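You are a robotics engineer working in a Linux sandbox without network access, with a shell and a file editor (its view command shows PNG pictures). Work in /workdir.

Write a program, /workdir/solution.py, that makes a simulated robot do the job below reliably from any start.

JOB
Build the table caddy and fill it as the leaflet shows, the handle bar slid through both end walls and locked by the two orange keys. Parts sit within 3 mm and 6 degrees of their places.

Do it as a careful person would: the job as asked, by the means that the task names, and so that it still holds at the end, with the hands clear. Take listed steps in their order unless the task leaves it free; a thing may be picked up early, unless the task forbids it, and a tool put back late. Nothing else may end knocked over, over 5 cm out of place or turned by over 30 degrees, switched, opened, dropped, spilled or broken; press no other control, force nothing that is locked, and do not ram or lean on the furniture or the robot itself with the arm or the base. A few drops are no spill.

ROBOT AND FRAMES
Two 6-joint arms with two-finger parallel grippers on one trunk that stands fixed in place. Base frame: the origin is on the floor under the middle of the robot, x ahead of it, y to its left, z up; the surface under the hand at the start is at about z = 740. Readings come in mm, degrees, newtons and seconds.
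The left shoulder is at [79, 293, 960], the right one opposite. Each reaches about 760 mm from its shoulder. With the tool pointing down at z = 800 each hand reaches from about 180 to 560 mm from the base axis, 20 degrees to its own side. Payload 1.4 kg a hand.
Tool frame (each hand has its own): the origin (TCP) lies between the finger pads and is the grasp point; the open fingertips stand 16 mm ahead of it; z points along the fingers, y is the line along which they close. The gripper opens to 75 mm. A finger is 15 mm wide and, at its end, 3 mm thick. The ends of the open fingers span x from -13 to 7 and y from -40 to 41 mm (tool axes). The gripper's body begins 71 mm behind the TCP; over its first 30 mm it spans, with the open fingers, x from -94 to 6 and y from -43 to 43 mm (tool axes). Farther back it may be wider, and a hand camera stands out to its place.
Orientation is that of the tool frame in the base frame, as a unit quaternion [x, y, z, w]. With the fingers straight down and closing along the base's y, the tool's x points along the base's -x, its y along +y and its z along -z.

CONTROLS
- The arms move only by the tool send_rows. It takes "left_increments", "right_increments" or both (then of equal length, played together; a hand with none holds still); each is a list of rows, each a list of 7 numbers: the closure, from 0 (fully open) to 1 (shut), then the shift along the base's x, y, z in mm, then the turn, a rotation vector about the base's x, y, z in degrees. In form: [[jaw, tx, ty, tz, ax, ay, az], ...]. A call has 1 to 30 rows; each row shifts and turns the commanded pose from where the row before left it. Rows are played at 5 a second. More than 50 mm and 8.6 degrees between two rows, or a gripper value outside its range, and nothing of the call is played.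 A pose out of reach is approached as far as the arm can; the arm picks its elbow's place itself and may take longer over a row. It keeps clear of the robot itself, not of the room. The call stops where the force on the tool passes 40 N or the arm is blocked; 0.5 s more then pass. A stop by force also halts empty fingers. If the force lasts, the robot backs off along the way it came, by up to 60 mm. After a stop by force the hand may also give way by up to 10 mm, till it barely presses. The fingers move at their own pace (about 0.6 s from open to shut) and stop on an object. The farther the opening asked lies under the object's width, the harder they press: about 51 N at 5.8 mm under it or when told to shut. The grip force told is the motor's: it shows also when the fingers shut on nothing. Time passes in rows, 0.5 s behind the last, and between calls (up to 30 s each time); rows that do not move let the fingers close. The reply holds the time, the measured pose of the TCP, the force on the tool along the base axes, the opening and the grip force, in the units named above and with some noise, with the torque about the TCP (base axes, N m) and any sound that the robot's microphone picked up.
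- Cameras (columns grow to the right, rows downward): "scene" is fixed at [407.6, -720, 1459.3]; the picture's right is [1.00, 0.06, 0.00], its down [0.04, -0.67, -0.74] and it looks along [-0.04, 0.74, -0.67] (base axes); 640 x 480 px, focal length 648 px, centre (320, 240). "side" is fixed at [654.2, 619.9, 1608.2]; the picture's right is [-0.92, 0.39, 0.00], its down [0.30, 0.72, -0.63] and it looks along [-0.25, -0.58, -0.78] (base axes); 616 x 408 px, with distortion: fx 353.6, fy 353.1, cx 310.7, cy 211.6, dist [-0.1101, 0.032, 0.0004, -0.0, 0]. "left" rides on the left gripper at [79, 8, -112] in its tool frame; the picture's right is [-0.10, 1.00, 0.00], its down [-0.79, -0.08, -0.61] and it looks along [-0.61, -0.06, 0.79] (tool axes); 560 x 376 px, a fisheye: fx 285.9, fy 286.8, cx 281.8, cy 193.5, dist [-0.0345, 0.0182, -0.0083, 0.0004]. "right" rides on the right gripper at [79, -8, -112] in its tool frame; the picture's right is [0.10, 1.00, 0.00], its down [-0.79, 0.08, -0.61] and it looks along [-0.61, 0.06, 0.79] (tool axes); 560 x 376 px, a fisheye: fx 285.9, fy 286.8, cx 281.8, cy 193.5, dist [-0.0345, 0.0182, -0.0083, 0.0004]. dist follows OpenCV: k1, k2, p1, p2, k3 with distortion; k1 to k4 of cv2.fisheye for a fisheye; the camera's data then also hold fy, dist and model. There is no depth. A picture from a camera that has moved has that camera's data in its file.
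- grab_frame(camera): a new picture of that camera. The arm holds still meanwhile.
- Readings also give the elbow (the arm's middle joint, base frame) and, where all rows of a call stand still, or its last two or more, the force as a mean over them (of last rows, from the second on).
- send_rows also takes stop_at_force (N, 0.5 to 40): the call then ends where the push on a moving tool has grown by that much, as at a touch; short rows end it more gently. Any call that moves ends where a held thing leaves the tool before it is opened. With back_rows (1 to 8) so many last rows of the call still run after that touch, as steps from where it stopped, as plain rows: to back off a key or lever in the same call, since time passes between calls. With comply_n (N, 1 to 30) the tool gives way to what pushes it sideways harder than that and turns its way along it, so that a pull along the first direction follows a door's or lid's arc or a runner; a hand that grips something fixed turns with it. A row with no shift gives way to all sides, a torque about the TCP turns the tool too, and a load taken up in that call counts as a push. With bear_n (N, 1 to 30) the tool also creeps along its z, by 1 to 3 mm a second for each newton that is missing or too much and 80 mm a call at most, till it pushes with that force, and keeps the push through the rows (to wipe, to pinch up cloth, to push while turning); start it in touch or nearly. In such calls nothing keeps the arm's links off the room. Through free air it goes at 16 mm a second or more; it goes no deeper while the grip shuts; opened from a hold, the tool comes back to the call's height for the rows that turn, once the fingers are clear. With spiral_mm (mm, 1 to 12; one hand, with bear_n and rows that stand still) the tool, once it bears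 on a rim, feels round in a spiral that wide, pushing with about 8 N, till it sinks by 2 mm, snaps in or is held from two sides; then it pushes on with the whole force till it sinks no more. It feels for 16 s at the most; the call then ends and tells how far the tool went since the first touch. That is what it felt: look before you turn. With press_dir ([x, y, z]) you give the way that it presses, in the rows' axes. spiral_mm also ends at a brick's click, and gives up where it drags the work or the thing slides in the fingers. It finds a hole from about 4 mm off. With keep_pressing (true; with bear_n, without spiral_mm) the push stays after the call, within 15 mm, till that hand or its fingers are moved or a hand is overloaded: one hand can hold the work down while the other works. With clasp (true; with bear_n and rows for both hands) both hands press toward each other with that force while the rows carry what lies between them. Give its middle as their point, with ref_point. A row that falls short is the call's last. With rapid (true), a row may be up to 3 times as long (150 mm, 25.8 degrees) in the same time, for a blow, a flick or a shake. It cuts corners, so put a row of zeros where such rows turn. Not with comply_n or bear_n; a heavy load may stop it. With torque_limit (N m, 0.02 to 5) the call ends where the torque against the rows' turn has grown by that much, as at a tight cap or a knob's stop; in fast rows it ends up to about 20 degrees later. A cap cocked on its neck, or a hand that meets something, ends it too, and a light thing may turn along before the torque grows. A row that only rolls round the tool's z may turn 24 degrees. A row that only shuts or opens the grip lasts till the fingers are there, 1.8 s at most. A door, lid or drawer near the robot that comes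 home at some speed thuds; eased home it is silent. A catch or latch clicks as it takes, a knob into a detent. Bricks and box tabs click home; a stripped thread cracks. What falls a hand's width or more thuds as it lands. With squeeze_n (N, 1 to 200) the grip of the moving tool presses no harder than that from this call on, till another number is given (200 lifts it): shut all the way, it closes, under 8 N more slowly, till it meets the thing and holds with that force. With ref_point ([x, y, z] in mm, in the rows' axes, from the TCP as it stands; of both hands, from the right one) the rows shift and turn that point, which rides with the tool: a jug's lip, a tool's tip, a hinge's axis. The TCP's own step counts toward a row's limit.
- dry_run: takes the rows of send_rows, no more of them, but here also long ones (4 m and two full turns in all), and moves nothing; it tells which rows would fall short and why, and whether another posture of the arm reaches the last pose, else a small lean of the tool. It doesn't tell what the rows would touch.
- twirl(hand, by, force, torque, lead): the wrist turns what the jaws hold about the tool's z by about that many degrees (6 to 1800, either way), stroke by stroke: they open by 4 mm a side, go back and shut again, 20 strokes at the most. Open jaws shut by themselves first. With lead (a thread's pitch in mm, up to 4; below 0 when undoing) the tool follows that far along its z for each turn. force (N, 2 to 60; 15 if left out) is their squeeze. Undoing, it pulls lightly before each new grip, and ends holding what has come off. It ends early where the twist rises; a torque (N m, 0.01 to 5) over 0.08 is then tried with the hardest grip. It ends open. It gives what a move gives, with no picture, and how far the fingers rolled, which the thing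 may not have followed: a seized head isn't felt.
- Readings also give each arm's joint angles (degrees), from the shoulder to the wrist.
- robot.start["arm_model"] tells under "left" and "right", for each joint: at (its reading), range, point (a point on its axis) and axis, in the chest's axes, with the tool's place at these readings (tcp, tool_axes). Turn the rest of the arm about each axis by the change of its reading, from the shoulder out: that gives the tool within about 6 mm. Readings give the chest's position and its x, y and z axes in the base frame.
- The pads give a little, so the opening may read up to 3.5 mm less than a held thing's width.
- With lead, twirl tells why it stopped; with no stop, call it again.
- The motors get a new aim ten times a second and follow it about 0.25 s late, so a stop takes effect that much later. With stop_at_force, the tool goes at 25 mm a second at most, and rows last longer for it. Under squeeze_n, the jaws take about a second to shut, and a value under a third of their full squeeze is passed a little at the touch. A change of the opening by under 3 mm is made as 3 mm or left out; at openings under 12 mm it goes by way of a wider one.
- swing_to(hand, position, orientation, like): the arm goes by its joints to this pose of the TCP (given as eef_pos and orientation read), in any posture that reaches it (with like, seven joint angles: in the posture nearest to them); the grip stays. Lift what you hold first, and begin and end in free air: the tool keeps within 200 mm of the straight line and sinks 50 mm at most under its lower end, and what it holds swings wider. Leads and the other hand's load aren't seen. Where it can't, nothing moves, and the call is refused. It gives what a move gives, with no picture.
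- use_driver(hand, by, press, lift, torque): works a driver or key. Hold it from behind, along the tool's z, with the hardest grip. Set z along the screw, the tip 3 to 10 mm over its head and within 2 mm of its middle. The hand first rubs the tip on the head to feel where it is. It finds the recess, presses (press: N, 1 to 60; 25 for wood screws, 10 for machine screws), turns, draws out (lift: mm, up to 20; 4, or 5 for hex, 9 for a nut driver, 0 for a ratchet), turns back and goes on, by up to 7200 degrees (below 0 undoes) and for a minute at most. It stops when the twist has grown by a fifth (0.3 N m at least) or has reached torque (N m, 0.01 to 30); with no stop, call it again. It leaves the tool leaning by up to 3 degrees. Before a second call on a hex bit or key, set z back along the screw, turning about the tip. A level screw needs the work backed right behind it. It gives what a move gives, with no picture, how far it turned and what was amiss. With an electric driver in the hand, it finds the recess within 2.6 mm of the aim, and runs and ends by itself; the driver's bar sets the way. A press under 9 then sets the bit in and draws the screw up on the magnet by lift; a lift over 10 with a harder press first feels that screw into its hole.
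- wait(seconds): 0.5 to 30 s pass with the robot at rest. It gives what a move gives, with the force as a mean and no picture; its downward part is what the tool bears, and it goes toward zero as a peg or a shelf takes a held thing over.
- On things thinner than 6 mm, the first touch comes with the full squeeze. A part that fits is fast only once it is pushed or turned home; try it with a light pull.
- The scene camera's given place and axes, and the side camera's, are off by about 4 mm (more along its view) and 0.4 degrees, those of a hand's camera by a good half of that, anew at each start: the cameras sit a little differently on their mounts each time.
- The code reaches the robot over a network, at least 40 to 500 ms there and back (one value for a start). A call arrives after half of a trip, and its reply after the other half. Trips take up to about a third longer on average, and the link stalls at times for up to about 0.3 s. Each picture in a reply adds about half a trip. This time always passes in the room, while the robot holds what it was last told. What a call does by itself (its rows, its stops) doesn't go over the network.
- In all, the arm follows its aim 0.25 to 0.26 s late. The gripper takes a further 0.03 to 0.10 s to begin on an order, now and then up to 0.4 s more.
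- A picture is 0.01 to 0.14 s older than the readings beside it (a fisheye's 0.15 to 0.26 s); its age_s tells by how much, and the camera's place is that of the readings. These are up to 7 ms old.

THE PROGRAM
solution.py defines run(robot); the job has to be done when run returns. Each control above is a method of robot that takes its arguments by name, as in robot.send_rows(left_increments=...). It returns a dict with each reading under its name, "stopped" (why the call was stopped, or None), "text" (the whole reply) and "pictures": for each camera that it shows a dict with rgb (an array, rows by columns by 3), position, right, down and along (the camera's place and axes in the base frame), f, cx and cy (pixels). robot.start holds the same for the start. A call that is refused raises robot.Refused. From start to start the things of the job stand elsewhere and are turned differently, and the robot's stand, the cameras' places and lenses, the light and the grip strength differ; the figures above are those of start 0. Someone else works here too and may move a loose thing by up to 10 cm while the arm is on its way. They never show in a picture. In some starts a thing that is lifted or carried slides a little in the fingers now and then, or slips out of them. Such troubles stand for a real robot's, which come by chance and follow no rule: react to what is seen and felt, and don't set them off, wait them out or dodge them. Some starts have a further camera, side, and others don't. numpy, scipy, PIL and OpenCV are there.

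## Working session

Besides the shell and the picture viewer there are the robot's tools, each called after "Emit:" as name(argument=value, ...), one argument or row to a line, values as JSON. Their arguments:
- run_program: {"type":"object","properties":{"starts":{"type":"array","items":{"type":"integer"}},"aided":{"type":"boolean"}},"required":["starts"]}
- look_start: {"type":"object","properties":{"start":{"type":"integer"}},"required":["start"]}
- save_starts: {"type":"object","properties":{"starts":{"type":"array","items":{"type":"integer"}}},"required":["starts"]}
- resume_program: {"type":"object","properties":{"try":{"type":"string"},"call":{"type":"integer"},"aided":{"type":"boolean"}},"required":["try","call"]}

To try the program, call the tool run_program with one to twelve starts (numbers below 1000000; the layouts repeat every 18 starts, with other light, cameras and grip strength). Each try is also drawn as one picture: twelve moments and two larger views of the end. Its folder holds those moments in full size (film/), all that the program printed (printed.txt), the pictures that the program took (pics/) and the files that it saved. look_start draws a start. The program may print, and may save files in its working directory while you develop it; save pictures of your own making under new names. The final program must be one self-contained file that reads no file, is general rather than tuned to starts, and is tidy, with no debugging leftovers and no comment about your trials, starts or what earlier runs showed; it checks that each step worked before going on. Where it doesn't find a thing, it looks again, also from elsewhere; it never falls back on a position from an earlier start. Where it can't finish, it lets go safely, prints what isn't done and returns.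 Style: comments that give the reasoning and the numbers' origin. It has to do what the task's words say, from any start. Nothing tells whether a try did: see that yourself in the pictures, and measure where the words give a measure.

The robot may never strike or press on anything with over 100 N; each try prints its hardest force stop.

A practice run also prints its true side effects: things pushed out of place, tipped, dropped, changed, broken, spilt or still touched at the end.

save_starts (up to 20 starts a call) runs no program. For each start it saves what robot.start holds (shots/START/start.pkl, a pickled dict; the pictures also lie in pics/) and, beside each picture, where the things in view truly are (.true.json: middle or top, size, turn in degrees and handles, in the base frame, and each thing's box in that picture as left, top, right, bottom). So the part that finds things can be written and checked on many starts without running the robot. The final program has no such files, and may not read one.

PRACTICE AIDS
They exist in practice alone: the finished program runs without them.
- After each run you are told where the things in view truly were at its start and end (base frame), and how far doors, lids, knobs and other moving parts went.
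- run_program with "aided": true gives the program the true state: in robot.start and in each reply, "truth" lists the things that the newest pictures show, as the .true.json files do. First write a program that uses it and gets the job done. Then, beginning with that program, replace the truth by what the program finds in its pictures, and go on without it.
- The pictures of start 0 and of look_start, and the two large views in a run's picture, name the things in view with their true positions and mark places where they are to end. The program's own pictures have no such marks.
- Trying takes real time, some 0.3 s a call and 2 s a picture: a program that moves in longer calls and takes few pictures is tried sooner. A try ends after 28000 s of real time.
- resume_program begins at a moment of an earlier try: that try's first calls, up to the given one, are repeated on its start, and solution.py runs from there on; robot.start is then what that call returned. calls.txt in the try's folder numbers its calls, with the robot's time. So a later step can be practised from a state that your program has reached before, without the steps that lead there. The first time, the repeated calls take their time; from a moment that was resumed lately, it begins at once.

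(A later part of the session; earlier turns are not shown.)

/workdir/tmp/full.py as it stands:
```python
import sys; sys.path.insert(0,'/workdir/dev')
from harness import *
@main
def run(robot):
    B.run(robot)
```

Emit:
run_program(
  starts=[24,28,30],
)

```text
start 24: the program ran to its end; ended at 1757 s after 991 calls; force stops 0; side effects: none; picture: runs/037_start24/film.png
truly, at the start (base frame, mm): caddy base middle [347.0, -86.0, 746.0], turned 24.0 degrees; side wall middle [475.0, 150.0, 778.0], turned -90.0 degrees; side wall middle [565.0, 150.0, 778.0], turned -90.0 degrees; tabbed divider middle [520.0, 150.0, 778.0], turned -90.0 degrees; cross divider middle [475.0, -255.0, 770.0], turned -90.0 degrees; end wall middle [520.0, -255.0, 815.0], turned -90.0 degrees; end wall middle [565.0, -255.0, 815.0], turned -90.0 degrees; handle bar middle [375.0, -230.0, 758.0], turned -90.0 degrees; orange key middle [413.0, -395.0, 770.0], turned -90.0 degrees; orange key middle [457.0, -395.0, 770.0], turned -90.0 degrees; salt shaker middle [371.0, 67.0, 780.0], turned 128.0 degrees; pepper shaker middle [361.0, 362.0, 780.0], turned -102.0 degrees; sauce bottle middle [297.0, 112.0, 791.0], turned 7.0 degrees; mustard bottle middle [519.0, 315.0, 791.0], turned 80.0 degrees
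truly, at the end (base frame, mm): caddy base middle [329.0, -55.0, 746.0], turned 16.0 degrees; side wall middle [314.0, -1.0, 772.0], turned 16.0 degrees; side wall middle [344.0, -109.0, 772.0], turned 16.0 degrees; tabbed divider middle [329.0, -55.0, 772.0], turned 16.0 degrees; cross divider middle [329.0, -55.0, 776.0], turned -74.0 degrees; end wall middle [275.0, -70.0, 821.0], turned 106.0 degrees; end wall middle [383.0, -40.0, 821.0], turned -74.0 degrees; handle bar middle [329.0, -55.0, 877.0], turned -164.0 degrees; orange key middle [389.0, -37.0, 886.0], turned 105.0 degrees; orange key middle [268.0, -71.0, 886.0], turned 106.0 degrees; salt shaker middle [348.0, -20.0, 792.0], turned 130.0 degrees; pepper shaker middle [295.0, -35.0, 792.0], turned 109.0 degrees; sauce bottle middle [363.0, -74.0, 803.0], turned 38.0 degrees; mustard bottle middle [310.0, -89.0, 803.0], turned 51.0 degrees
The caddy is built and filled.

start 28: the program ran to its end; ended at 1103 s after 629 calls; force stops 0; side effects: none; picture: runs/037_start28/film.png
truly, at the start (base frame, mm): caddy base middle [297.0, 120.0, 746.0], turned 24.0 degrees; side wall middle [425.0, 300.0, 778.0], turned -90.0 degrees; side wall middle [515.0, 300.0, 778.0], turned -90.0 degrees; tabbed divider middle [470.0, 300.0, 778.0], turned -90.0 degrees; cross divider middle [425.0, -105.0, 770.0], turned -90.0 degrees; end wall middle [470.0, -105.0, 815.0], turned -90.0 degrees; end wall middle [515.0, -105.0, 815.0], turned -90.0 degrees; handle bar middle [325.0, -80.0, 758.0], turned -90.0 degrees; orange key middle [363.0, -245.0, 770.0], turned -90.0 degrees; orange key middle [407.0, -245.0, 770.0], turned -90.0 degrees; salt shaker middle [493.0, 164.0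, 780.0], turned -96.0 degrees; pepper shaker middle [270.0, 263.0, 780.0], turned 23.0 degrees; sauce bottle middle [441.0, 68.0, 791.0], turned -76.0 degrees; mustard bottle middle [350.0, 343.0, 791.0], turned 119.0 degrees; red letter v middle [365.0, -490.0, 783.0], turned -90.0 degrees; red letter i middle [425.0, -490.0, 783.0], turned -90.0 degrees
truly, at the end (base frame, mm): caddy base middle [297.0, 120.0, 746.0], turned 24.0 degrees; side wall middle [274.0, 172.0, 772.0], turned 24.0 degrees; side wall middle [319.0, 69.0, 772.0], turned 24.0 degrees; tabbed divider middle [297.0, 120.0, 772.0], turned 24.0 degrees; cross divider middle [296.0, 120.0, 776.0], turned -66.0 degrees; end wall middle [245.0, 98.0, 821.0], turned -66.0 degrees; end wall middle [348.0, 143.0, 821.0], turned -66.0 degrees; handle bar middle [296.0, 120.0, 877.0], turned 23.0 degrees; orange key middle [353.0, 145.0, 886.0], turned -66.0 degrees; orange key middle [238.0, 96.0, 886.0], turned -67.0 degrees; salt shaker middle [311.0, 158.0, 792.0], turned -102.0 degrees; pepper shaker middle [261.0, 135.0, 792.0], turned 91.0 degrees; sauce bottle middle [333.0, 105.0, 803.0], turned -97.0 degrees; mustard bottle middle [282.0, 82.0, 803.0], turned 23.0 degrees; red letter v middle [365.0, -490.0, 783.0], turned -90.0 degrees; red letter i middle [425.0, -490.0, 783.0], turned -90.0 degrees
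The caddy is built and filled.

start 30: the program ran to its end; ended at 1030 s after 631 calls; force stops 0; side effects: none; picture: runs/037_start30/film.png
truly, at the start (base frame, mm): caddy base middle [493.0, 153.0, 746.0], turned -16.0 degrees; side wall middle [475.0, 350.0, 778.0], turned -90.0 degrees; side wall middle [565.0, 350.0, 778.0], turned -90.0 degrees; tabbed divider middle [520.0, 350.0, 778.0], turned -90.0 degrees; cross divider middle [475.0, -55.0, 770.0], turned -90.0 degrees; end wall middle [520.0, -55.0, 815.0], turned -90.0 degrees; end wall middle [565.0, -55.0, 815.0], turned -90.0 degrees; handle bar middle [375.0, -30.0, 758.0], turned -90.0 degrees; orange key middle [413.0, -195.0, 770.0], turned -90.0 degrees; orange key middle [457.0, -195.0, 770.0], turned -90.0 degrees; salt shaker middle [632.0, 394.0, 780.0], turned 161.0 degrees; pepper shaker middle [428.0, 298.0, 780.0], turned -34.0 degrees; sauce bottle middle [346.0, 424.0, 791.0], turned -8.0 degrees; mustard bottle middle [325.0, 529.0, 791.0], turned 93.0 degrees; red letter v middle [415.0, -440.0, 783.0], turned -90.0 degrees; red letter s middle [415.0, -500.0, 783.0], turned -90.0 degrees
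truly, at the end (base frame, mm): caddy base middle [334.0, 145.0, 746.0], turned 30.0 degrees; side wall middle [362.0, 96.0, 772.0], turned -150.0 degrees; side wall middle [307.0, 194.0, 772.0], turned 30.0 degrees; tabbed divider middle [334.0, 145.0, 772.0], turned 30.0 degrees; cross divider middle [334.0, 145.0, 776.0], turned -60.0 degrees; end wall middle [383.0, 173.0, 821.0], turned -60.0 degrees; end wall middle [286.0, 118.0, 821.0], turned -60.0 degrees; handle bar middle [335.0, 145.0, 877.0], turned 30.0 degrees; orange key middle [389.0, 177.0, 886.0], turned -60.0 degrees; orange key middle [280.0, 114.0, 886.0], turned -60.0 degrees; salt shaker middle [323.0, 107.0, 792.0], turned 41.0 degrees; pepper shaker middle [371.0, 135.0, 792.0], turned -49.0 degrees; sauce bottle middle [297.0, 156.0, 803.0], turned -38.0 degrees; mustard bottle middle [344.0, 183.0, 803.0], turned -178.0 degrees; red letter v middle [415.0, -440.0, 783.0], turned -90.0 degrees; red letter s middle [415.0, -500.0, 783.0], turned -90.0 degrees
The caddy is built and filled.
```

```bash
cd /workdir && cat tmp/judge.py && cat > tmp/t037.txt <<'E'
24: base 329 -55 746 16; side 314 -1 772 16; side 344 -109 772 16; tabb 329 -55 772 16; cros 329 -55 776 -74; end 275 -70 821 106; end 383 -40 821 -74; hand 329 -55 877 -164; key 389 -37 886 105; key 268 -71 886 106; salt 348 -20 792 130; pepp 295 -35 792 109; sauc 363 -74 803 38; must 310 -89 803 51
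28: base 297 120 746 24; side 274 172 772 24; side 319 69 772 24; tabb 297 120 772 24; cros 296 120 776 -66; end 245 98 821 -66; end 348 143 821 -66; hand 296 120 877 23; key 353 145 886 -66; key 238 96 886 -67; salt 311 158 792 -102; pepp 261 135 792 91; sauc 333 105 803 -97; must 282 82 803 23
30: base 334 145 746 30; side 362 96 772 -150; side 307 194 772 30; tabb 334 145 772 30; cros 334 145 776 -60; end 383 173 821 -60; end 286 118 821 -60; hand 335 145 877 30; key 389 177 886 -60; key 280 114 886 -60; salt 323 107 792 41; pepp 371 135 792 -49; sauc 297 156 803 -38; must 344 183 803 -178
E
python tmp/judge.py tmp/t037.txt; cp solution.py tmp/final_037.py
```

```text
"""python tmp/judge.py FILE...: each line holds 'name middle [x, y, z], turned a degrees; ...' (or short: name x y z a;). Offsets of all parts in the base's axes."""
import sys,re,numpy as np
def R(a): a=np.radians(a); return np.array([[np.cos(a),-np.sin(a)],[np.sin(a),np.cos(a)]])
def wrap(a,p): return (a+p/2)%p-p/2
SEATS={'side':[(0,56,772,0),(0,-56,772,0)],'tabb':[(0,0,772,0)],'cros':[(0,0,776,90)],'end':[(56,0,821,90),(-56,0,821,90)],'hand':[(0,0,877,0)],'key':[(62.8,0,886,90),(-62.8,0,886,90)],
 'salt':[(-28,-28,792,None)],'pepp':[(28,-28,792,None)],'sauc':[(-28,28,803,None)],'must':[(28,28,803,None)]}
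def judge(line):
    T=[]
    for item in line.split(';'):
        n=re.findall(r'-?\d+\.?\d*',item.split(':')[-1])
        k=next((k for k in ['base']+list(SEATS) if k in item.split(':')[-1]),None)
        if k and len(n)>=4: T.append((k,np.array(n[:4],float)))
    b=next(v for k,v in T if k=='base'); best=None
    for flip in(0,180):
        c,yaw=b[:2].copy(),b[3]+flip
        for it in range(2):
            rows=[]
            for k,v in T:
                if k=='base': continue
                p=(v[:2]-c)@R(yaw); s=min(SEATS[k],key=lambda s:np.hypot(*(p-s[:2])))
                rows.append((k,np.r_[p-s[:2],v[2]-s[2]],0 if s[3] is None else wrap(v[3]-yaw-s[3],180),np.array(s[:2])))
            if it==0:   # the rounding of the base's own numbers is evened out by the snug walls
                f=[r for r in rows if r[0] in('side','tabb','cros') and np.abs(r[1]).max()<2]
                if f: c=c+R(yaw)@(np.sum([r[1][:2] for r in f],0)/(len(f)+1))
        worst=max(np.linalg.norm(r[1]) for r in rows); tot=sum(np.linalg.norm(r[1]) for r in rows)
        if best is None or tot<best[2]: best=(worst,rows,tot)
    worst,rows,_=best; ang=max(abs(r[2]) for r in rows)
    return '%s %d parts, worst %.1f mm %.0f deg | '%('OK  ' if worst<=3 and ang<=6 and len(rows)==13 else 'FAIL',len(rows),worst,ang)+' '.join('%s %.1f'%(r[0],np.linalg.norm(r[1])) for r in rows if np.linalg.norm(r[1])>1.2)
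if __name__=='__main__':
    for f in sys.argv[1:]:
        for line in open(f):
            if 'base' in line: print(line.split(':')[0][:12] if ':' in line else f,judge(line))
24 OK   13 parts, worst 1.5 mm 1 deg | key 1.5
28 OK   13 parts, worst 1.8 mm 1 deg | key 1.2 key 1.8 pepp 1.5 must 1.3
30 OK   13 parts, worst 1.5 mm 0 deg | pepp 1.5 sauc 1.3
```

View /workdir/runs/037_start24/film.png

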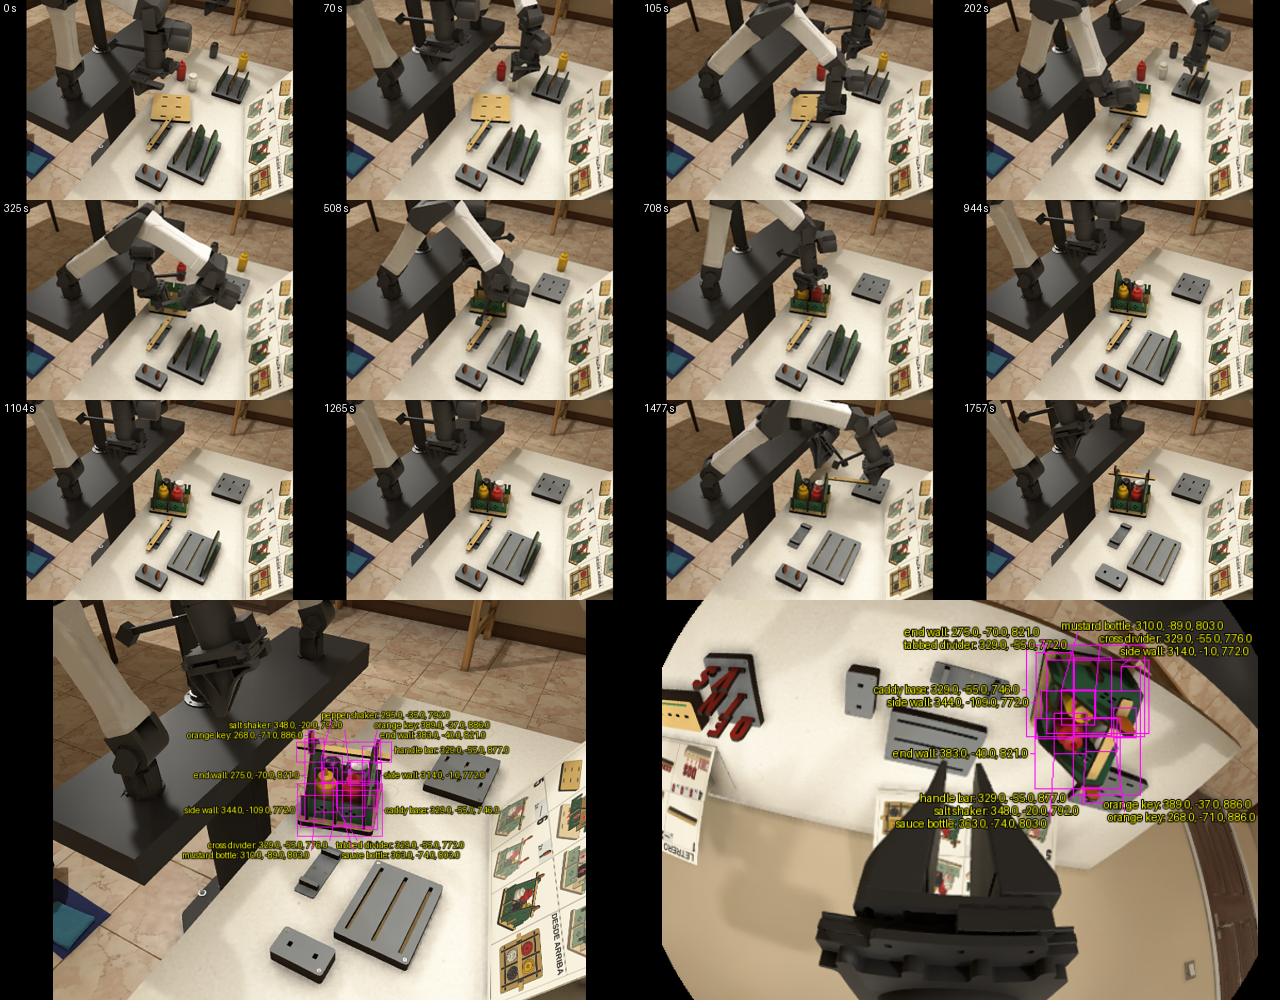

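```bash
cd /workdir && ls runs/037_start24 | head; wc -l runs/037_start24/calls.txt; awk 'NR>=440 && NR<=760' runs/037_start24/calls.txt | cut -c1-110 | awk 'NR%3==0' | head -120
```

```text
calls.txt
film
film.png
pics
printed.txt
solution.py
991 runs/037_start24/calls.txt
442 838.8 s send_rows
445 843.6 s send_rows
448 848.4 s send_rows
451 853.4 s send_rows
454 857.7 s send_rows
457 861.6 s wait
460 883.5 s send_rows
463 886.4 s send_rows
466 890.8 s grab_frame
469 894.4 s send_rows
472 901.4 s send_rows
475 910.5 s send_rows
478 915.9 s send_rows
481 920.7 s send_rows
484 925.5 s send_rows
487 930.3 s send_rows
490 935.3 s send_rows
493 939.6 s send_rows
496 943.5 s wait
499 964.2 s send_rows
502 969.0 s send_rows
505 971.8 s send_rows
508 977.2 s send_rows
511 983.4 s send_rows
514 992.8 s send_rows
517 996.5 s grab_frame
520 1001.3 s grab_frame
523 1006.1 s grab_frame
526 1011.4 s grab_frame
529 1016.3 s grab_frame
532 1020.6 s grab_frame
535 1038.8 s send_rows
538 1045.8 s grab_frame
541 1051.5 s wait
544 1054.2 s send_rows
547 1061.6 s send_rows
550 1065.2 s send_rows
553 1075.9 s send_rows
556 1080.7 s send_rows
559 1085.9 s send_rows
562 1090.7 s send_rows
565 1095.3 s send_rows
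568 1099.6 s send_rows
571 1103.4 s wait
574 1125.8 s send_rows
577 1129.1 s send_rows
580 1133.5 s grab_frame
583 1137.0 s send_rows
586 1144.8 s send_rows
589 1153.6 s send_rows
592 1158.9 s wait
595 1163.9 s wait
598 1168.7 s wait
601 1174.0 s wait
604 1178.9 s wait
607 1183.1 s wait
610 1185.3 s grab_frame
613 1206.3 s wait
616 1209.2 s send_rows
619 1214.6 s wait
622 1217.2 s send_rows
625 1224.5 s send_rows
628 1233.3 s send_rows
631 1238.6 s wait
634 1243.4 s wait
637 1248.1 s wait
640 1253.3 s wait
643 1257.8 s wait
646 1262.0 s wait
649 1264.7 s grab_frame
652 1284.2 s wait
655 1289.0 s wait
658 1292.2 s send_rows
661 1304.8 s send_rows
664 1308.1 s wait
667 1312.5 s send_rows
670 1315.0 s grab_frame
673 1318.6 s send_rows
676 1323.1 s wait
679 1325.3 s grab_frame
682 1331.4 s send_rows
685 1336.9 s wait
688 1339.7 s grab_frame
691 1350.2 s send_rows
694 1354.3 s send_rows
697 1357.8 s send_rows
700 1370.8 s send_rows
703 1380.9 s grab_frame
706 1384.6 s send_rows
709 1387.9 s wait
712 1390.2 s grab_frame
715 1393.7 s grab_frame
718 1397.3 s send_rows
721 1399.7 s grab_frame
724 1403.2 s send_rows
727 1407.2 s send_rows
730 1410.6 s wait
733 1413.4 s send_rows
736 1415.8 s grab_frame
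739 1419.3 s send_rows
742 1423.3 s send_rows
745 1426.8 s wait
748 1429.6 s wait
751 1431.9 s grab_frame
754 1436.3 s wait
757 1438.6 s grab_frame
760 1441.4 s grab_frame
```

```bash
cd /workdir && cat dev/s85_build.py
```

```text
from s82_site import *

# ---------------------------------------------------------------- the job's steps

SEATED = np.array([0.3, 0.3, 0.5, 0.7, 0.2, 0.2])    # a sheet's play in the caddy
SLIDING = np.array([1.5, 0.3, 0.3, 0.5, 0.1, 0.1])   # the bar's in its slots
IN_HOLE = np.array([0.3, 0.3, 0.5, 2, 2, 2])         # a key's in the bar


class Slots:
    """The line through the slots of the two end walls, as a host for the bar."""

    def __init__(self, base, ends):
        self.base, self.ends = base, ends

    def pose(self):
        base = self.base.pose()
        slots = sorted((put(inv(base) @ end.pose(), (0, 0, BAR_Z)) for end in self.ends), key=lambda slot: slot[0])
        return base @ pose(np.mean(slots, 0) * (0, 1, 1), turn(np.cross(X, unit(slots[1] - slots[0]))))


class Builder(Planner):
    def __init__(self, robot):
        super().__init__(robot)
        self.todo = self.steps()

    def pass_gate(self, hand, seat, out, gate, depth=5):
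        """Move the load toward its seat past the distance `gate`, at which it may catch on a rim. out: the way back.

        The arm's friction scatters each try by about as much as the fit forgives, so it draws back and tries again."""
        part = hand.load
        for attempt in range(12):
            aside = self.rng.normal(0, 0.15 * attempt * (attempt > 1), 3) * (1 - out ** 2)   # the estimate itself may be a little off
            hand.arrive(seat.tool(part, (gate + 4) * out + aside))
            self.inspect(hand)
            hand.arrive(seat.tool(part, (gate + 4) * out + aside))
            before = seat.offset(part)   # dev
            hand.trace([seat.tool(part, far * out + aside) for far in np.linspace(gate + 2, gate - depth, 5)], pressed=True)
            self.disturb()
            self.note("gate", gate, before, seat.offset(part))
            if out[2] > 0 and seat.offset(part)[:3] @ out < gate - depth / 2:   # the table backs the caddy, so the readings tell
                return
            self.base.loosen(flat(2 * abs(out[0]), 0))
            self.inspect(hand)
            self.note("   seen", seat.offset(part))
            if seat.offset(part)[:3] @ out < gate - depth / 2:
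                return
        raise Trouble(f"the {part.name} doesn't go in")

    def push_home(self, hand, seat, push=4):
        """Aim below the seat: the arm gives way by a millimetre for each 1.7 N. Gives the height that is left."""
        part = hand.load
        for deeper in (0, 3, 6):
            hand.glide(seat.tool(part, -(push + deeper) * Z), 4, pressed=True)
            self.disturb()
            if seat.offset(part)[2] > 0.6:
                self.inspect(hand)
            self.note("home", seat.offset(part))
            if seat.offset(part)[2] < 0.8:
                break
        return max(seat.offset(part)[2], 0)

    def measure(self, part, seat):
        """Look from both hands how far from its seat a part is that was let go."""
        for hand in self.hands:
            support = self.look(hand).get(part, 1)
            if self.view.shown.get(part, 0) > 40 and not part.round:
                self.refit(self.view, part, support, [free(2, 1.5), free(5, 4)])
        self.note("checked", part.name, seat.offset(part))
        return seat.offset(part)

    def check(self, part, seat):
        offset = self.measure(part, seat)
        if np.linalg.norm(offset[:3]) > 2.2 or np.linalg.norm(offset[3:]) > 4:   # within what the job allows, less the estimate's error
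            raise Trouble(f"the {part.name} doesn't sit at its place")

    def fit_sheet(self, part, seat):
        """Tabs may catch on their slots; notches first on the walls' tops, then on the walls' own notches."""
        gates = [8.5] if part in self.walls else [48, 26]
        hand, seat, out = self.bring(part, seat)
        self.observe(hand, seat, out, gates[0] + 4)
        if part.entry > gates[0] + 5:
            self.inspect(hand)
        for gate in gates:
            self.pass_gate(hand, seat, out, gate)
        left = self.push_home(hand, seat)   # where a finger was in the way, the sheet drops the rest when it is let go
        self.release(hand, seat.host, seat.local, SEATED + (0, 0, left, 0, left / 3, 0))
        self.check(part, seat)

    def set_down(self, hand, seat):
        """A bottle has 4 mm of play in its cell, so it is centred just above the floor. If it were pressed on it, the wrist would skid."""
        part = hand.load
        for height in (1.2, 1.5, 2, 2.5, 3, 3):
            hand.glide(seat.tool(part, height * Z), 2)
            self.note("down", seat.offset(part))
            if np.linalg.norm(seat.offset(part)[:2]) < 0.9:
                break
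        self.release(hand, seat.host, seat.local @ pose(seat.offset(part)[:3] * (1, 1, 0)), flat(1.5, 0))

    def fit_bottle(self, part, seat):
        """In the hand a bottle's tilt is hard to see. Once it stands, its cap tells its place well, and it is shifted by what is left."""
        hand, seat, out = self.bring(part, seat)
        self.observe(hand, seat, out, 52)
        self.pass_gate(hand, seat, out, 48)
        hand.arrive(seat.tool(part, 7 * Z))
        self.inspect(hand)
        self.set_down(hand, seat)
        for good_enough in (1.4, 1.7, 2.0):
            if np.linalg.norm(self.measure(part, seat)[:2]) < good_enough:
                return
            self.note("TRIM")
            hand = self.grasp(part, seat)
            seat = Seat(self.base, level(*seat.local[:3, 3], yaw_of(inv(self.base.pose()) @ part.pose())))
            hand.glide(shifted(hand.pose(), 4 * Z), 2)
            self.set_down(hand, seat)
        self.check(part, seat)

    def fit_bar(self):
        """The bar's tip meets the near wall 148 mm and the far wall 36 mm before home; between, it goes in short stages."""
        part = self.bar
        hand, seat, out = self.bring(part, Seat(Slots(self.base, self.ends), np.eye(4)))
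        for gate, stops in ((148, (135, 105, 75, 48)), (36, (22, 1.5))):
            self.observe(hand, seat, out, gate + 4, (gate - 89) * out)
            self.inspect(hand)
            self.pass_gate(hand, seat, out, gate, 7.5)   # deep, since a wall that is hit leans away by 2 mm
            for far in stops:
                hand.glide(seat.tool(part, far * out), 4, pressed=True)
                self.disturb(flat(2, 1))
                self.inspect(hand)
                self.note("slid", far, seat.offset(part), self.base.pose()[:2, 3])
                if seat.offset(part)[:3] @ out > far + 4:
                    raise Trouble("the handle bar sticks")
        self.release(hand, self.base, inv(self.base.pose()) @ seat.pose() @ pose(seat.offset(part)[:3] * X), SLIDING)
        for hand in self.hands:
            self.look(hand)
        self.note("bar", seat.offset(part), self.spare(1), self.spare(-1))

    def spare(self, side):
        """The gap between the end wall and a key in the bar's hole; side: which end of the bar, in its own axes."""
        bar = self.bar.pose()
        return KEY_X - 6 - max(side * put(inv(bar) @ end.pose(), (0, 0, BAR_Z))[0] for end in self.ends)

    def fit_key(self, part, side):
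        """The end wall stands 10 mm above the bar and close by the hole, so the key passes its top a little farther out."""
        hand, seat, out = self.bring(part, Seat(self.bar, level(side * KEY_X, 0, 3, 90)))
        self.observe(hand, seat, out, 21)
        self.inspect(hand)
        outward = seat.local[:3, :3].T @ (side * X)
        self.note("spare", self.spare(side), self.spare(-side))
        for height in (32, 22):
            hand.arrive(seat.tool(part, height * Z + max(3.5 - self.spare(side), 0) * outward))
        self.pass_gate(hand, seat, out, 17)
        self.push_home(hand, seat, 2)
        if not any(key.parent is self.bar for key in self.keys):
            self.bare_hole(hand, seat, side)
        elif abs(self.off_centre()) > 0.7:   # back to the middle, which sets the walls upright
            self.shift_bar(hand, seat, -self.off_centre() - 0.7 * np.sign(self.off_centre()))
        self.release(hand, seat.host, seat.local, IN_HOLE)
        self.check(part, seat)
        if all(key.parent is self.bar for key in self.keys):
            self.centre_bar(part, seat)

    def bare_hole(self, hand, seat, side):
        """Push the bar on by the key at this side, until its other hole stands clear of the wall. The arm gives way."""
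        for beyond in (0.5, 1.0, 2.0, 3.0):
            if self.spare(-side) < 0.5:
                self.shift_bar(hand, seat, -side * (max(self.spare(side), 0) + beyond))

    def fit_second_key(self, part, first):
        side = np.sign(first.local()[0, 3])
        if self.spare(-side) < -0.3:
            seat = Seat(self.bar, first.anchor)
            hand = self.grasp(first, seat)
            self.bare_hole(hand, seat, side)
            self.release(hand, seat.host, seat.local, IN_HOLE)
        self.fit_key(part, -side)

    def off_centre(self):
        """How far the bar is from the caddy's middle, along its own x."""
        return -(inv(self.bar.pose()) @ self.base.pose())[0, 3]

    def shift_bar(self, hand, seat, by):
        """Push the bar along its slots by the key that is in hand."""
        key, bar = hand.load, self.bar
        hand.glide(shifted(seat.tool(key, 0.5 * Z), by * bar.pose()[:3, 0]), 2, pressed=True)
        moved = (inv(bar.pose()) @ key.pose())[0, 3] - seat.local[0, 3]
        bar.attach(self.base, bar.local() @ pose(moved * X), SLIDING)
        self.disturb(flat(1, 0.5))
        self.inspect(hand)
        self.note("pushed", round(by, 1), seat.offset(key), bar.local()[:3, 3], round(self.spare(1), 1), round(self.spare(-1), 1))

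    def review(self):
        """Look at the caddy from both hands, each from where the bar's place over the base shows best."""
        upper, lower, bar = self.family(self.bar), [self.base, *self.walls, self.cross], self.bar.pose()
        first, second, rest = placed(upper), placed(lower), self.bodies(upper + lower)
        self.bar.loosen(SLIDING)
        self.disturb()
        for hand in self.hands:
            def doubt(tool):
                return np.sqrt(bar[:3, 0] @ np.linalg.inv(self.insight(hand, tool, first, second, rest, bar[:3, 3]))[:3, :3] @ bar[:3, 0])

            self.vantage(hand, bar[:3, 3] - 50 * Z, doubt, self.swept(self.partner(hand)))
            self.look(hand)
        self.note("review", round(self.off_centre(), 1), self.bar.doubt(self.base))

    def centre_bar(self, key, seat):
        """Leaning walls let the locked bar sit up to 3.3 mm off the middle. It is pushed back by a key."""
        for beyond in (0.5, 1.0, 1.5, 2.0):
            self.review()
            if abs(self.off_centre()) < 1.4:
                return
            hand = self.grasp(key, seat)
            self.shift_bar(hand, seat, -self.off_centre() - beyond * np.sign(self.off_centre()))
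            self.release(hand, seat.host, seat.local, IN_HOLE)
        raise Trouble("the handle bar doesn't stay in the middle")

    def fit(self, part, local):
        if part is self.bar:
            self.fit_bar()
        elif part in self.keys:
            other = self.keys[part is self.keys[0]]
            if other.parent is self.bar:
                self.fit_second_key(part, other)
            else:
                self.fit_key(part, max((1, -1), key=self.spare))
        elif part.round:
            self.fit_bottle(part, Seat(self.base, local))
        else:
            self.fit_sheet(part, Seat(self.base, local))

    def regroup(self):
        """After trouble: get both hands clear, draw the empty ones back, and find what was dropped."""
        for hand in self.hands:
            self.get_clear(hand)
        for hand in self.hands:
            if hand.load is None:
                self.go(hand, REST)
        if self.bar.parent is self.base:
            self.bar.loosen(3 * SLIPPING)
        for part, _ in self.steps():
            if part.last_seen is not None and not part.known():
                for thing in (self.base, self.bar, *self.bottles):   # it may have hit something loose
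                    if thing.known() and thing.parent is None:
                        thing.loosen(flat(3, 2 * (not thing.round)))
                self.recover(part)

    def persist(self, step, *arguments):
        """Do a step; after trouble, start it afresh."""
        for attempt in range(7):
            try:
                if attempt:
                    self.regroup()
                return step(*arguments)
            except (Trouble, self.robot.Refused, np.linalg.LinAlgError) as trouble:
                reason = str(trouble)
                self.note("TROUBLE", trouble)
        raise Trouble(reason)

    def build(self):
        self.persist(self.survey)
        self.mark("survey")
        if not any(self.persist(self.place_base) for _ in range(5)):
            raise Trouble("can't bring the base to a good place")
        self.mark("base")
        while self.todo:
            self.persist(self.fit, *self.todo[0])
            self.mark(self.todo[0][0].name)
            del self.todo[0]

    def put_down(self, hand):
        """Leave a load on a free place on the table, or else on whatever lies right below it."""
        try:
            self.set_aside(hand.load, [self.base.pose()])
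        except Trouble:
            if hand.load is not None:
                hand.glide(shifted(hand.pose(), (TABLE - hand.pose()[2, 3] + 20) * Z), 4, pressed=True, stop_at_force=15)
                hand.load = None

    def withdraw(self):
        """End with both hands empty and clear of everything."""
        for hand in self.hands:
            self.get_clear(hand)
            if hand.load is not None:
                self.put_down(hand)
                self.get_clear(hand)
        for hand in self.hands:
            self.go(hand, REST)


def run(robot):
    builder = Builder(robot)
    try:
        builder.build()
        print("The caddy is built and filled.")
    except Trouble as trouble:
        print(f"Stopped: {trouble}. Not done: {', '.join(part.name for part, _ in builder.todo)}.")
    for _ in range(3):
        try:
            return builder.withdraw()
        except (Trouble, robot.Refused) as trouble:
            print(f"While drawing back: {trouble}.")
```

```bash
cd /workdir && cp tmp/full.py solution.py && cat dev/s82_site.py | sed -n 1,200p
```

```text
from s81_salvage import *

# ---------------------------------------------------------------- a place to work


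def levels(spots):
    """The base's poses on the table for rows of x, y and yaw."""
    return np.array([level(x, y, TABLE + 12, yaw) for x, y, yaw in spots])


class Planner(Salvager):
    def steps(self):
        """The parts in the leaflet's order, each with its seat in the base's axes."""
        return (list(zip(self.walls, (level(0, y, 0) for y in (-PITCH, 0, PITCH)))) + [(self.cross, level(0, 0, 0, 90))]
                + list(zip(self.bottles, (level(x, y, 0) for y in (-28, 28) for x in (-28, 28))))
                + list(zip(self.ends, (level(x, 0, 0, 90) for x in (PITCH, -PITCH)))) + [(self.bar, level(0, 0, BAR_Z))]
                + list(zip(self.keys, (level(x, 0, BAR_Z + 3, 90) for x in (KEY_X, -KEY_X)))))

    def pick_options(self):
        """For each part, as things will stand at its turn: (hand, grips, tool poses, costs) for the best ways to take it."""
        options, gone = {}, [self.base]
        for part, _ in self.steps():
            gone.append(part)
            options[part] = []
            for hand in self.hands:
                costs, tools = pick_costs(hand, part, part.pose(), self.obstacles(gone, part.pose()[0, 3]))
                best = np.argsort(costs)[:min(20, np.isfinite(costs).sum())]
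                if len(best):
                    options[part].append((hand, part.grips[best], part.pose() @ tools[best], costs[best]))
            if not options[part]:
                raise Trouble(f"no way to take the {part.name}")
        return options

    def site_costs(self, sites, options):
        """The arms' strain over the whole job with the base at each of these poses; collisions aren't looked at."""
        total = np.zeros(len(sites))
        for part, seat in self.steps()[::-1]:
            if not part.round:
                fit = np.isfinite(total)
                total[fit] += np.min([(seat_costs(hand, part, sites[fit] @ seat, grips, None).min(2) + costs).min(1, initial=np.inf)
                                      for hand, grips, _, costs in options[part]], 0)
        return total

    def job_cost(self, site, options, parked):
        """The same for one pose, with all that will be in the way at each step."""
        total, built, gone = 0, [(BASE, site)], [self.base] + parked
        for part, seat in self.steps():
            gone.append(part)
            bodies = self.obstacles(gone, site[0, 3] + 100) + built
            totals = [np.inf]
            for hand, grips, tools, costs in options[part]:
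                costs = costs + seat_costs(hand, part, site @ seat, grips, bodies).min(1)
                if part not in parked:   # the caddy may also hinder the hand that takes the part
                    places = stations(tools, part.lift * Z, part.standoff)
                    costs += 3 * np.maximum(8 - room_at(places, hand_balls(part.opening), built).reshape(-1, 3).min(1), 0)
                totals.append(costs.min())
            total += min(totals)
            built.append((part.shape, site @ seat))
            if not np.isfinite(total):
                break
        return total

    def base_room(self, sites, bodies):
        """The gap between the base at these poses and the bodies or the table's edge, over which it may jut by a corner."""
        return np.minimum(room_at(sites, self.base.skin, bodies), sites[:, 0, 3] - self.front - 66)

    def in_the_way(self, sites, margin):
        """For each bottle and pose of the base, whether they are closer than the margin."""
        axes = [put(part.pose(), np.outer((0, 35, 70), Z)) * (1, 1, 0) + (TABLE + 6) * Z for part in self.bottles]   # it may lie on its side
        return np.array([room_at(np.linalg.inv(sites), np.c_[axis, np.full(3, 21)], [(BASE, np.eye(4))]) < margin for axis in axes])

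    def good_sites(self):
        """Poses of the base at which the whole job can be done, best first; None stands for where it is."""
        options, here = self.pick_options(), self.base.pose()
        fixed = self.obstacles([self.base] + self.bottles, here[0, 3] + 110)
        spots = np.stack(np.meshgrid(np.arange(0, 200, 18) + max(self.front + 80, 280), np.arange(-160, 220, 18), np.arange(-90, 90, 15)), -1)
        sites = np.concatenate([[here], levels(spots.reshape(-1, 3))])
        room = self.base_room(sites, fixed)
        fit = room > np.r_[5, np.full(len(sites) - 1, 12)]
        moved = (np.arange(len(sites)) > 0)[fit]
        sites, blocked = sites[fit], self.in_the_way(sites[fit], 25) & moved
        # moving the base or a bottle has its own risks
        extra = 1.0 * moved + 1.0 * blocked.sum(0) + moved * np.exp(-room[fit] / 15)
        costs, found = self.site_costs(sites, options) + extra, []
        for i in np.argsort(costs)[:min(40, np.isfinite(costs).sum())]:
            if len(found) < 8 or costs[i] < min(cost for cost, _ in found) - 8 or not moved[i]:
                cost = self.job_cost(sites[i], options, [part for part, hit in zip(self.bottles, blocked[:, i]) if hit]) + extra[i]
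                self.note("   site", sites[i, :2, 3], round(yaw_of(sites[i])), round(costs[i], 2), round(cost, 2), blocked[:, i].sum(), "" if moved[i] else "here")
                found += [(cost, sites[i] if moved[i] else None)] * int(np.isfinite(cost))
        return [site for _, site in sorted(found, key=lambda entry: entry[0])]

    def plan_slide(self, hand, grip, goal, bodies):
        """Poses, a row apart, through which this grip can drag the base to the goal (x, y, yaw)."""
        here, balls = self.base.pose(), hand_balls(self.base.width)
        start = np.r_[here[:2, 3], yaw_of(here)]
        scale, end_room = np.array([1, 1, 1.6]), self.base_room(levels([start, goal]), bodies)   # a corner moves 1.6 mm a degree

        def free_of_all(spots):
            sites = levels(spots)
            away = np.linalg.norm((spots[:, None] - [start, goal]) * scale, axis=2)
            free = self.base_room(sites, bodies) > np.minimum(9, (end_room - 0.7 + 0.06 * np.maximum(away - 40, 0)).min(1))
            q = hand.solve(sites @ grip)
            return free & np.isfinite(strain(hand, q)) & (arm_room(hand, q, balls, bodies) > 2)

        for count in (0, 250):
            nodes = start + self.rng.random((count, 1)) * (goal - start) + self.rng.normal(0, (35, 35, 20), (count, 3))
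            nodes = np.vstack([start, goal, nodes[free_of_all(nodes)] if count else nodes])
            lengths = np.linalg.norm((nodes[:, None] - nodes) * scale, axis=2)

            def passable(first, second):
                legs = [np.linspace(nodes[i], nodes[j], int(lengths[i, j] / 7) + 3) for i, j in zip(first, second)]
                return np.logical_and.reduceat(free_of_all(np.vstack(legs)), np.cumsum([0] + [len(leg) for leg in legs[:-1]]))

            way = shortest(lengths + 20, passable)
            if way:
                return levels(np.vstack([np.linspace(nodes[i], nodes[j], int(lengths[i, j] / 7) + 3) for i, j in zip([0] + way, way)]))
        return None

    def plan_move(self, site):
        """The hand, its grip on the base and the base's way to the site; round the bottles, if that can be done."""
        base, here = self.base, self.base.pose()
        grips, own = (base.turns[:, None] @ base.grips).reshape(-1, 4, 4), np.tile(base.grip_costs, 2)
        grips, own = np.concatenate([grips, grips @ pose(r=rot(Z, 180))]), np.r_[own, own + np.tile(4 * base.grip_costs, 2)]
        nearest = wrap(yaw_of(site) - yaw_of(here), 180)
        blocking = [part for part, hit in zip(self.bottles, self.in_the_way(site[None], 25)[:, 0]) if hit]
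        for gone in (blocking, self.bottles):
            bodies, options = self.obstacles([base] + gone, here[0, 3] + 110), []
            for spin in (nearest, nearest - 180 * np.sign(nearest)):
                goal = np.r_[site[:2, 3], yaw_of(here) + spin]
                for hand in self.hands:
                    costs = station_costs(hand, base, levels([goal, np.r_[here[:2, 3], yaw_of(here)]])[:, None] @ grips, 0, bodies, base.opening)
                    options += [(cost, hand, grip, goal) for cost, grip in zip(costs.sum(0) + own + abs(spin) / 90, grips) if np.isfinite(cost)]
            for _, hand, grip, goal in sorted(options, key=lambda option: option[0])[:4]:
                way = self.plan_slide(hand, grip, goal, bodies)
                if way is not None:
                    return hand, grip, way
        return None

    def spare_seats(self, part, busy):
        """Free places on the table for a part, nearest first; busy: poses of the base that have to stay clear."""
        spots = AREA[::4, ::4].reshape(-1, 2)
        middle = (self.left_rack.pose()[:2, 3] + self.right_rack.pose()[:2, 3]) / 2
        spots = spots[(spots[:, 0] > self.front + 40) & (spots[:, 0] < middle[0] + 50) & (np.abs(spots[:, 1] - middle[1]) < 330)]
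        corners = put(part.shape.axes, part.shape.corners)
        places = np.array([level(x, y, TABLE - corners[:, 2].min()) for x, y in spots])
        room = np.minimum(room_at(places, part.skin, self.bodies([part])), room_at(places, part.skin, [(BASE, site) for site in busy]) - 10)
        costs = np.linalg.norm(spots - part.pose()[:2, 3], axis=1) - np.minimum(np.linalg.norm(spots - busy[-1][:2, 3], axis=1), 220) * 2 - 4 * room
        return [Seat(None, places[i]) for i in np.argsort(costs) if room[i] > 30][:60:6]

    def set_aside(self, part, busy):
        """Stand a part on a free place on the table."""
        seats = self.spare_seats(part, busy)
        if not seats:
            raise Trouble(f"no free place for the {part.name}")
        hand, seat, _ = self.bring(part, next((seat for seat in seats if self.can_seat(part, seat)), seats[0]))
        hand.glide(seat.tool(part, 8 * Z))
        self.look(hand)
        hand.glide(seat.tool(part, -2 * Z), 2, pressed=True)
        hand.relax()
        self.release(hand, None, seat.local @ pose(seat.offset(part)[:3] * (1, 1, 0)), flat(1.5, 0))

    def drag_base(self, hand, grip, way):
        base = self.base
        self.straddle(hand, base, grip)
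        held = inv(base.pose()) @ hand.pose()
        held = shifted(grip, (held[:3, 3] - grip[:3, 3]) * (1, 0, 1) - 1.6 * np.sign(grip[1, 3]) * Y)   # the fingers draw the web between them
        hand.shut()
        self.note("   shut", hand.opening)
        if hand.holds(base.width):
            hand.trace(way @ held, pressed=True)
            self.note("   dragged", hand.opening)
        place = hand.pose() @ inv(held)
        hand.relax()
        hand.open(base.width + 2)
        base.attach(None, level(*place[:2, 3], TABLE + 12, yaw_of(place)), flat(3, 3))
        hand.glide(shifted(hand.pose(), 35 * Z), 4)
        if self.look(hand).get(base, 1) < SEEN:
            self.recover(base)

    def place_base(self):
        """Drag the base to where both arms can work on it, unless it lies at such a place. True if it was there."""
        for part in self.bottles:
            if self.holder(part):
                self.set_aside(part, [self.base.pose()])
        for site in self.good_sites():
            if site is None:
                return True
            move = self.plan_move(site)
            if move is None:
                continue
            hand, grip, way = move
            self.note("move base", hand.side, grip[:3, 3], grip[:3, 0], way[-1][:2, 3], yaw_of(way[-1]), len(way))
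            swept = hand.solve(way[::3] @ grip)
            for part, near, nearer in zip(self.bottles, self.in_the_way(way[-1:], 25), self.in_the_way(way, 4)):
                if near.any() or nearer.any() or arm_room(hand, swept, hand_balls(self.base.opening), [(part.shape, part.pose())]).min() < 2:
                    self.set_aside(part, list(way[::-5][::-1]))
            if self.reach_for(hand, self.base, grip, self.base.opening, True):
                self.drag_base(hand, grip, way)
            return False
        raise Trouble("no place on the table suits the job")
```

Emit:
run_program(
  starts=[24,31,39,35],
)

```text
start 24: the program ran to its end; ended at 1023 s after 605 calls; force stops 0; side effects: none; picture: runs/038_start24/film.png
truly, at the start (base frame, mm): caddy base middle [347.0, -86.0, 746.0], turned 24.0 degrees; side wall middle [475.0, 150.0, 778.0], turned -90.0 degrees; side wall middle [565.0, 150.0, 778.0], turned -90.0 degrees; tabbed divider middle [520.0, 150.0, 778.0], turned -90.0 degrees; cross divider middle [475.0, -255.0, 770.0], turned -90.0 degrees; end wall middle [520.0, -255.0, 815.0], turned -90.0 degrees; end wall middle [565.0, -255.0, 815.0], turned -90.0 degrees; handle bar middle [375.0, -230.0, 758.0], turned -90.0 degrees; orange key middle [413.0, -395.0, 770.0], turned -90.0 degrees; orange key middle [457.0, -395.0, 770.0], turned -90.0 degrees; salt shaker middle [371.0, 67.0, 780.0], turned 128.0 degrees; pepper shaker middle [361.0, 362.0, 780.0], turned -102.0 degrees; sauce bottle middle [297.0, 112.0, 791.0], turned 7.0 degrees; mustard bottle middle [519.0, 315.0, 791.0], turned 80.0 degrees
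truly, at the end (base frame, mm): caddy base middle [328.0, -54.0, 746.0], turned 16.0 degrees; side wall middle [343.0, -108.0, 772.0], turned 16.0 degrees; side wall middle [313.0, 0.0, 772.0], turned -164.0 degrees; tabbed divider middle [328.0, -54.0, 772.0], turned 16.0 degrees; cross divider middle [328.0, -54.0, 776.0], turned -74.0 degrees; end wall middle [382.0, -39.0, 821.0], turned -74.0 degrees; end wall middle [274.0, -69.0, 821.0], turned -74.0 degrees; handle bar middle [328.0, -54.0, 877.0], turned -164.0 degrees; orange key middle [268.0, -71.0, 886.0], turned 106.0 degrees; orange key middle [389.0, -36.0, 886.0], turned 106.0 degrees; salt shaker middle [308.0, -88.0, 792.0], turned 69.0 degrees; pepper shaker middle [362.0, -73.0, 792.0], turned 169.0 degrees; sauce bottle middle [294.0, -34.0, 803.0], turned -7.0 degrees; mustard bottle middle [347.0, -20.0, 803.0], turned 50.0 degrees
The caddy is built and filled.

start 31: the program ran to its end; ended at 1182 s after 703 calls; force stops 0; side effects: none; picture: runs/038_start31/film.png
truly, at the start (base frame, mm): caddy base middle [450.0, 30.0, 746.0], turned 6.0 degrees; side wall middle [525.0, 200.0, 778.0], turned -90.0 degrees; side wall middle [615.0, 200.0, 778.0], turned -90.0 degrees; tabbed divider middle [570.0, 200.0, 778.0], turned -90.0 degrees; cross divider middle [525.0, -205.0, 770.0], turned -90.0 degrees; end wall middle [570.0, -205.0, 815.0], turned -90.0 degrees; end wall middle [615.0, -205.0, 815.0], turned -90.0 degrees; handle bar middle [425.0, -180.0, 758.0], turned -90.0 degrees; orange key middle [463.0, -345.0, 770.0], turned -90.0 degrees; orange key middle [507.0, -345.0, 770.0], turned -90.0 degrees; salt shaker middle [571.0, -22.0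, 780.0], turned -178.0 degrees; pepper shaker middle [435.0, 237.0, 780.0], turned -85.0 degrees; sauce bottle middle [354.0, 351.0, 791.0], turned 100.0 degrees; mustard bottle middle [512.0, 343.0, 791.0], turned -125.0 degrees; red letter v middle [465.0, -590.0, 783.0], turned -90.0 degrees; red letter s middle [465.0, -650.0, 783.0], turned -90.0 degrees
truly, at the end (base frame, mm): caddy base middle [394.0, 20.0, 746.0], turned 75.0 degrees; side wall middle [448.0, 5.0, 772.0], turned -105.0 degrees; side wall middle [340.0, 35.0, 772.0], turned -105.0 degrees; tabbed divider middle [394.0, 20.0, 772.0], turned -105.0 degrees; cross divider middle [394.0, 20.0, 776.0], turned 165.0 degrees; end wall middle [379.0, -34.0, 821.0], turned 165.0 degrees; end wall middle [408.0, 74.0, 821.0], turned 165.0 degrees; handle bar middle [374.0, -205.0, 743.0], turned -86.0 degrees; orange key middle [463.0, -345.0, 770.0], turned -90.0 degrees; orange key middle [507.0, -345.0, 770.0], turned -90.0 degrees; salt shaker middle [374.0, 55.0, 792.0], turned -179.0 degrees; pepper shaker middle [359.0, 3.0, 792.0], turned -142.0 degrees; sauce bottle middle [428.0, 38.0, 803.0], turned 130.0 degrees; mustard bottle middle [413.0, -14.0, 803.0], turned 175.0 degrees
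Stopped: no way to pass the handle bar to the other hand. Not done: handle bar, key, key.

start 39: the program ran to its end; ended at 1118 s after 548 calls; force stops 0; side effects: none; picture: runs/038_start39/film.png
truly, at the start (base frame, mm): caddy base middle [480.0, 111.0, 746.0], turned -34.0 degrees; side wall middle [525.0, 300.0, 778.0], turned -90.0 degrees; side wall middle [615.0, 300.0, 778.0], turned -90.0 degrees; tabbed divider middle [570.0, 300.0, 778.0], turned -90.0 degrees; cross divider middle [525.0, -105.0, 770.0], turned -90.0 degrees; end wall middle [570.0, -105.0, 815.0], turned -90.0 degrees; end wall middle [615.0, -105.0, 815.0], turned -90.0 degrees; handle bar middle [425.0, -80.0, 758.0], turned -90.0 degrees; orange key middle [463.0, -245.0, 770.0], turned -90.0 degrees; orange key middle [507.0, -245.0, 770.0], turned -90.0 degrees; salt shaker middle [652.0, 84.0, 780.0], turned 158.0 degrees; pepper shaker middle [417.0, 509.0, 780.0], turned 44.0 degrees; sauce bottle middle [627.0, 473.0, 791.0], turned -154.0 degrees; mustard bottle middle [433.0, 304.0, 791.0], turned -62.0 degrees
truly, at the end (base frame, mm): caddy base middle [381.0, 97.0, 746.0], turned -60.0 degrees; side wall middle [333.0, 69.0, 772.0], turned -60.0 degrees; side wall middle [430.0, 125.0, 772.0], turned -60.0 degrees; tabbed divider middle [381.0, 97.0, 772.0], turned -60.0 degrees; cross divider middle [381.0, 97.0, 776.0], turned -150.0 degrees; end wall middle [409.0, 48.0, 821.0], turned -150.0 degrees; end wall middle [353.0, 145.0, 821.0], turned -150.0 degrees; handle bar middle [384.0, 92.0, 877.0], turned -61.0 degrees; orange key middle [463.0, -245.0, 770.0], turned -90.0 degrees; orange key middle [507.0, -245.0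, 770.0], turned -90.0 degrees; salt shaker middle [343.0, 108.0, 792.0], turned 69.0 degrees; pepper shaker middle [371.0, 58.0, 792.0], turned -16.0 degrees; sauce bottle middle [392.0, 136.0, 803.0], turned -139.0 degrees; mustard bottle middle [419.0, 87.0, 803.0], turned -61.0 degrees; leaflet middle [822.0, 38.0, 873.0], turned -96.0 degrees; red letter v middle [465.0, -490.0, 783.0], turned -90.0 degrees
Stopped: no free way for the left hand. Not done: key, key.
While drawing back: no free way for the left hand.
While drawing back: no free way for the left hand.
While drawing back: no free way for the left hand.

start 35: the program ran to its end; ended at 1048 s after 636 calls; force stops 0; side effects: none; picture: runs/038_start35/film.png
truly, at the start (base frame, mm): caddy base middle [442.0, 91.0, 746.0], turned 120.0 degrees; side wall middle [525.0, 300.0, 778.0], turned -90.0 degrees; side wall middle [615.0, 300.0, 778.0], turned -90.0 degrees; tabbed divider middle [570.0, 300.0, 778.0], turned -90.0 degrees; cross divider middle [525.0, -105.0, 770.0], turned -90.0 degrees; end wall middle [570.0, -105.0, 815.0], turned -90.0 degrees; end wall middle [615.0, -105.0, 815.0], turned -90.0 degrees; handle bar middle [425.0, -80.0, 758.0], turned -90.0 degrees; orange key middle [463.0, -245.0, 770.0], turned -90.0 degrees; orange key middle [507.0, -245.0, 770.0], turned -90.0 degrees; salt shaker middle [615.0, 115.0, 780.0], turned 86.0 degrees; pepper shaker middle [503.0, 500.0, 780.0], turned -168.0 degrees; sauce bottle middle [353.0, 328.0, 791.0], turned 92.0 degrees; mustard bottle middle [341.0, 413.0, 791.0], turned 169.0 degrees; red letter v middle [465.0, -490.0, 783.0], turned -90.0 degrees; red letter s middle [465.0, -550.0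, 783.0], turned -90.0 degrees
truly, at the end (base frame, mm): caddy base middle [380.0, 109.0, 746.0], turned 149.0 degrees; side wall middle [351.0, 61.0, 772.0], turned 149.0 degrees; side wall middle [408.0, 157.0, 772.0], turned 149.0 degrees; tabbed divider middle [380.0, 109.0, 772.0], turned 149.0 degrees; cross divider middle [380.0, 109.0, 776.0], turned -121.0 degrees; end wall middle [427.0, 81.0, 821.0], turned -121.0 degrees; end wall middle [332.0, 138.0, 821.0], turned -121.0 degrees; handle bar middle [380.0, 110.0, 877.0], turned -31.0 degrees; orange key middle [433.0, 78.0, 886.0], turned 59.0 degrees; orange key middle [326.0, 142.0, 886.0], turned 59.0 degrees; salt shaker middle [342.0, 99.0, 792.0], turned 11.0 degrees; pepper shaker middle [390.0, 69.0, 792.0], turned 101.0 degrees; sauce bottle middle [371.0, 149.0, 803.0], turned 167.0 degrees; mustard bottle middle [417.0, 118.0, 803.0], turned 153.0 degrees; red letter v middle [465.0, -490.0, 783.0], turned -90.0 degrees
The caddy is built and filled.
```

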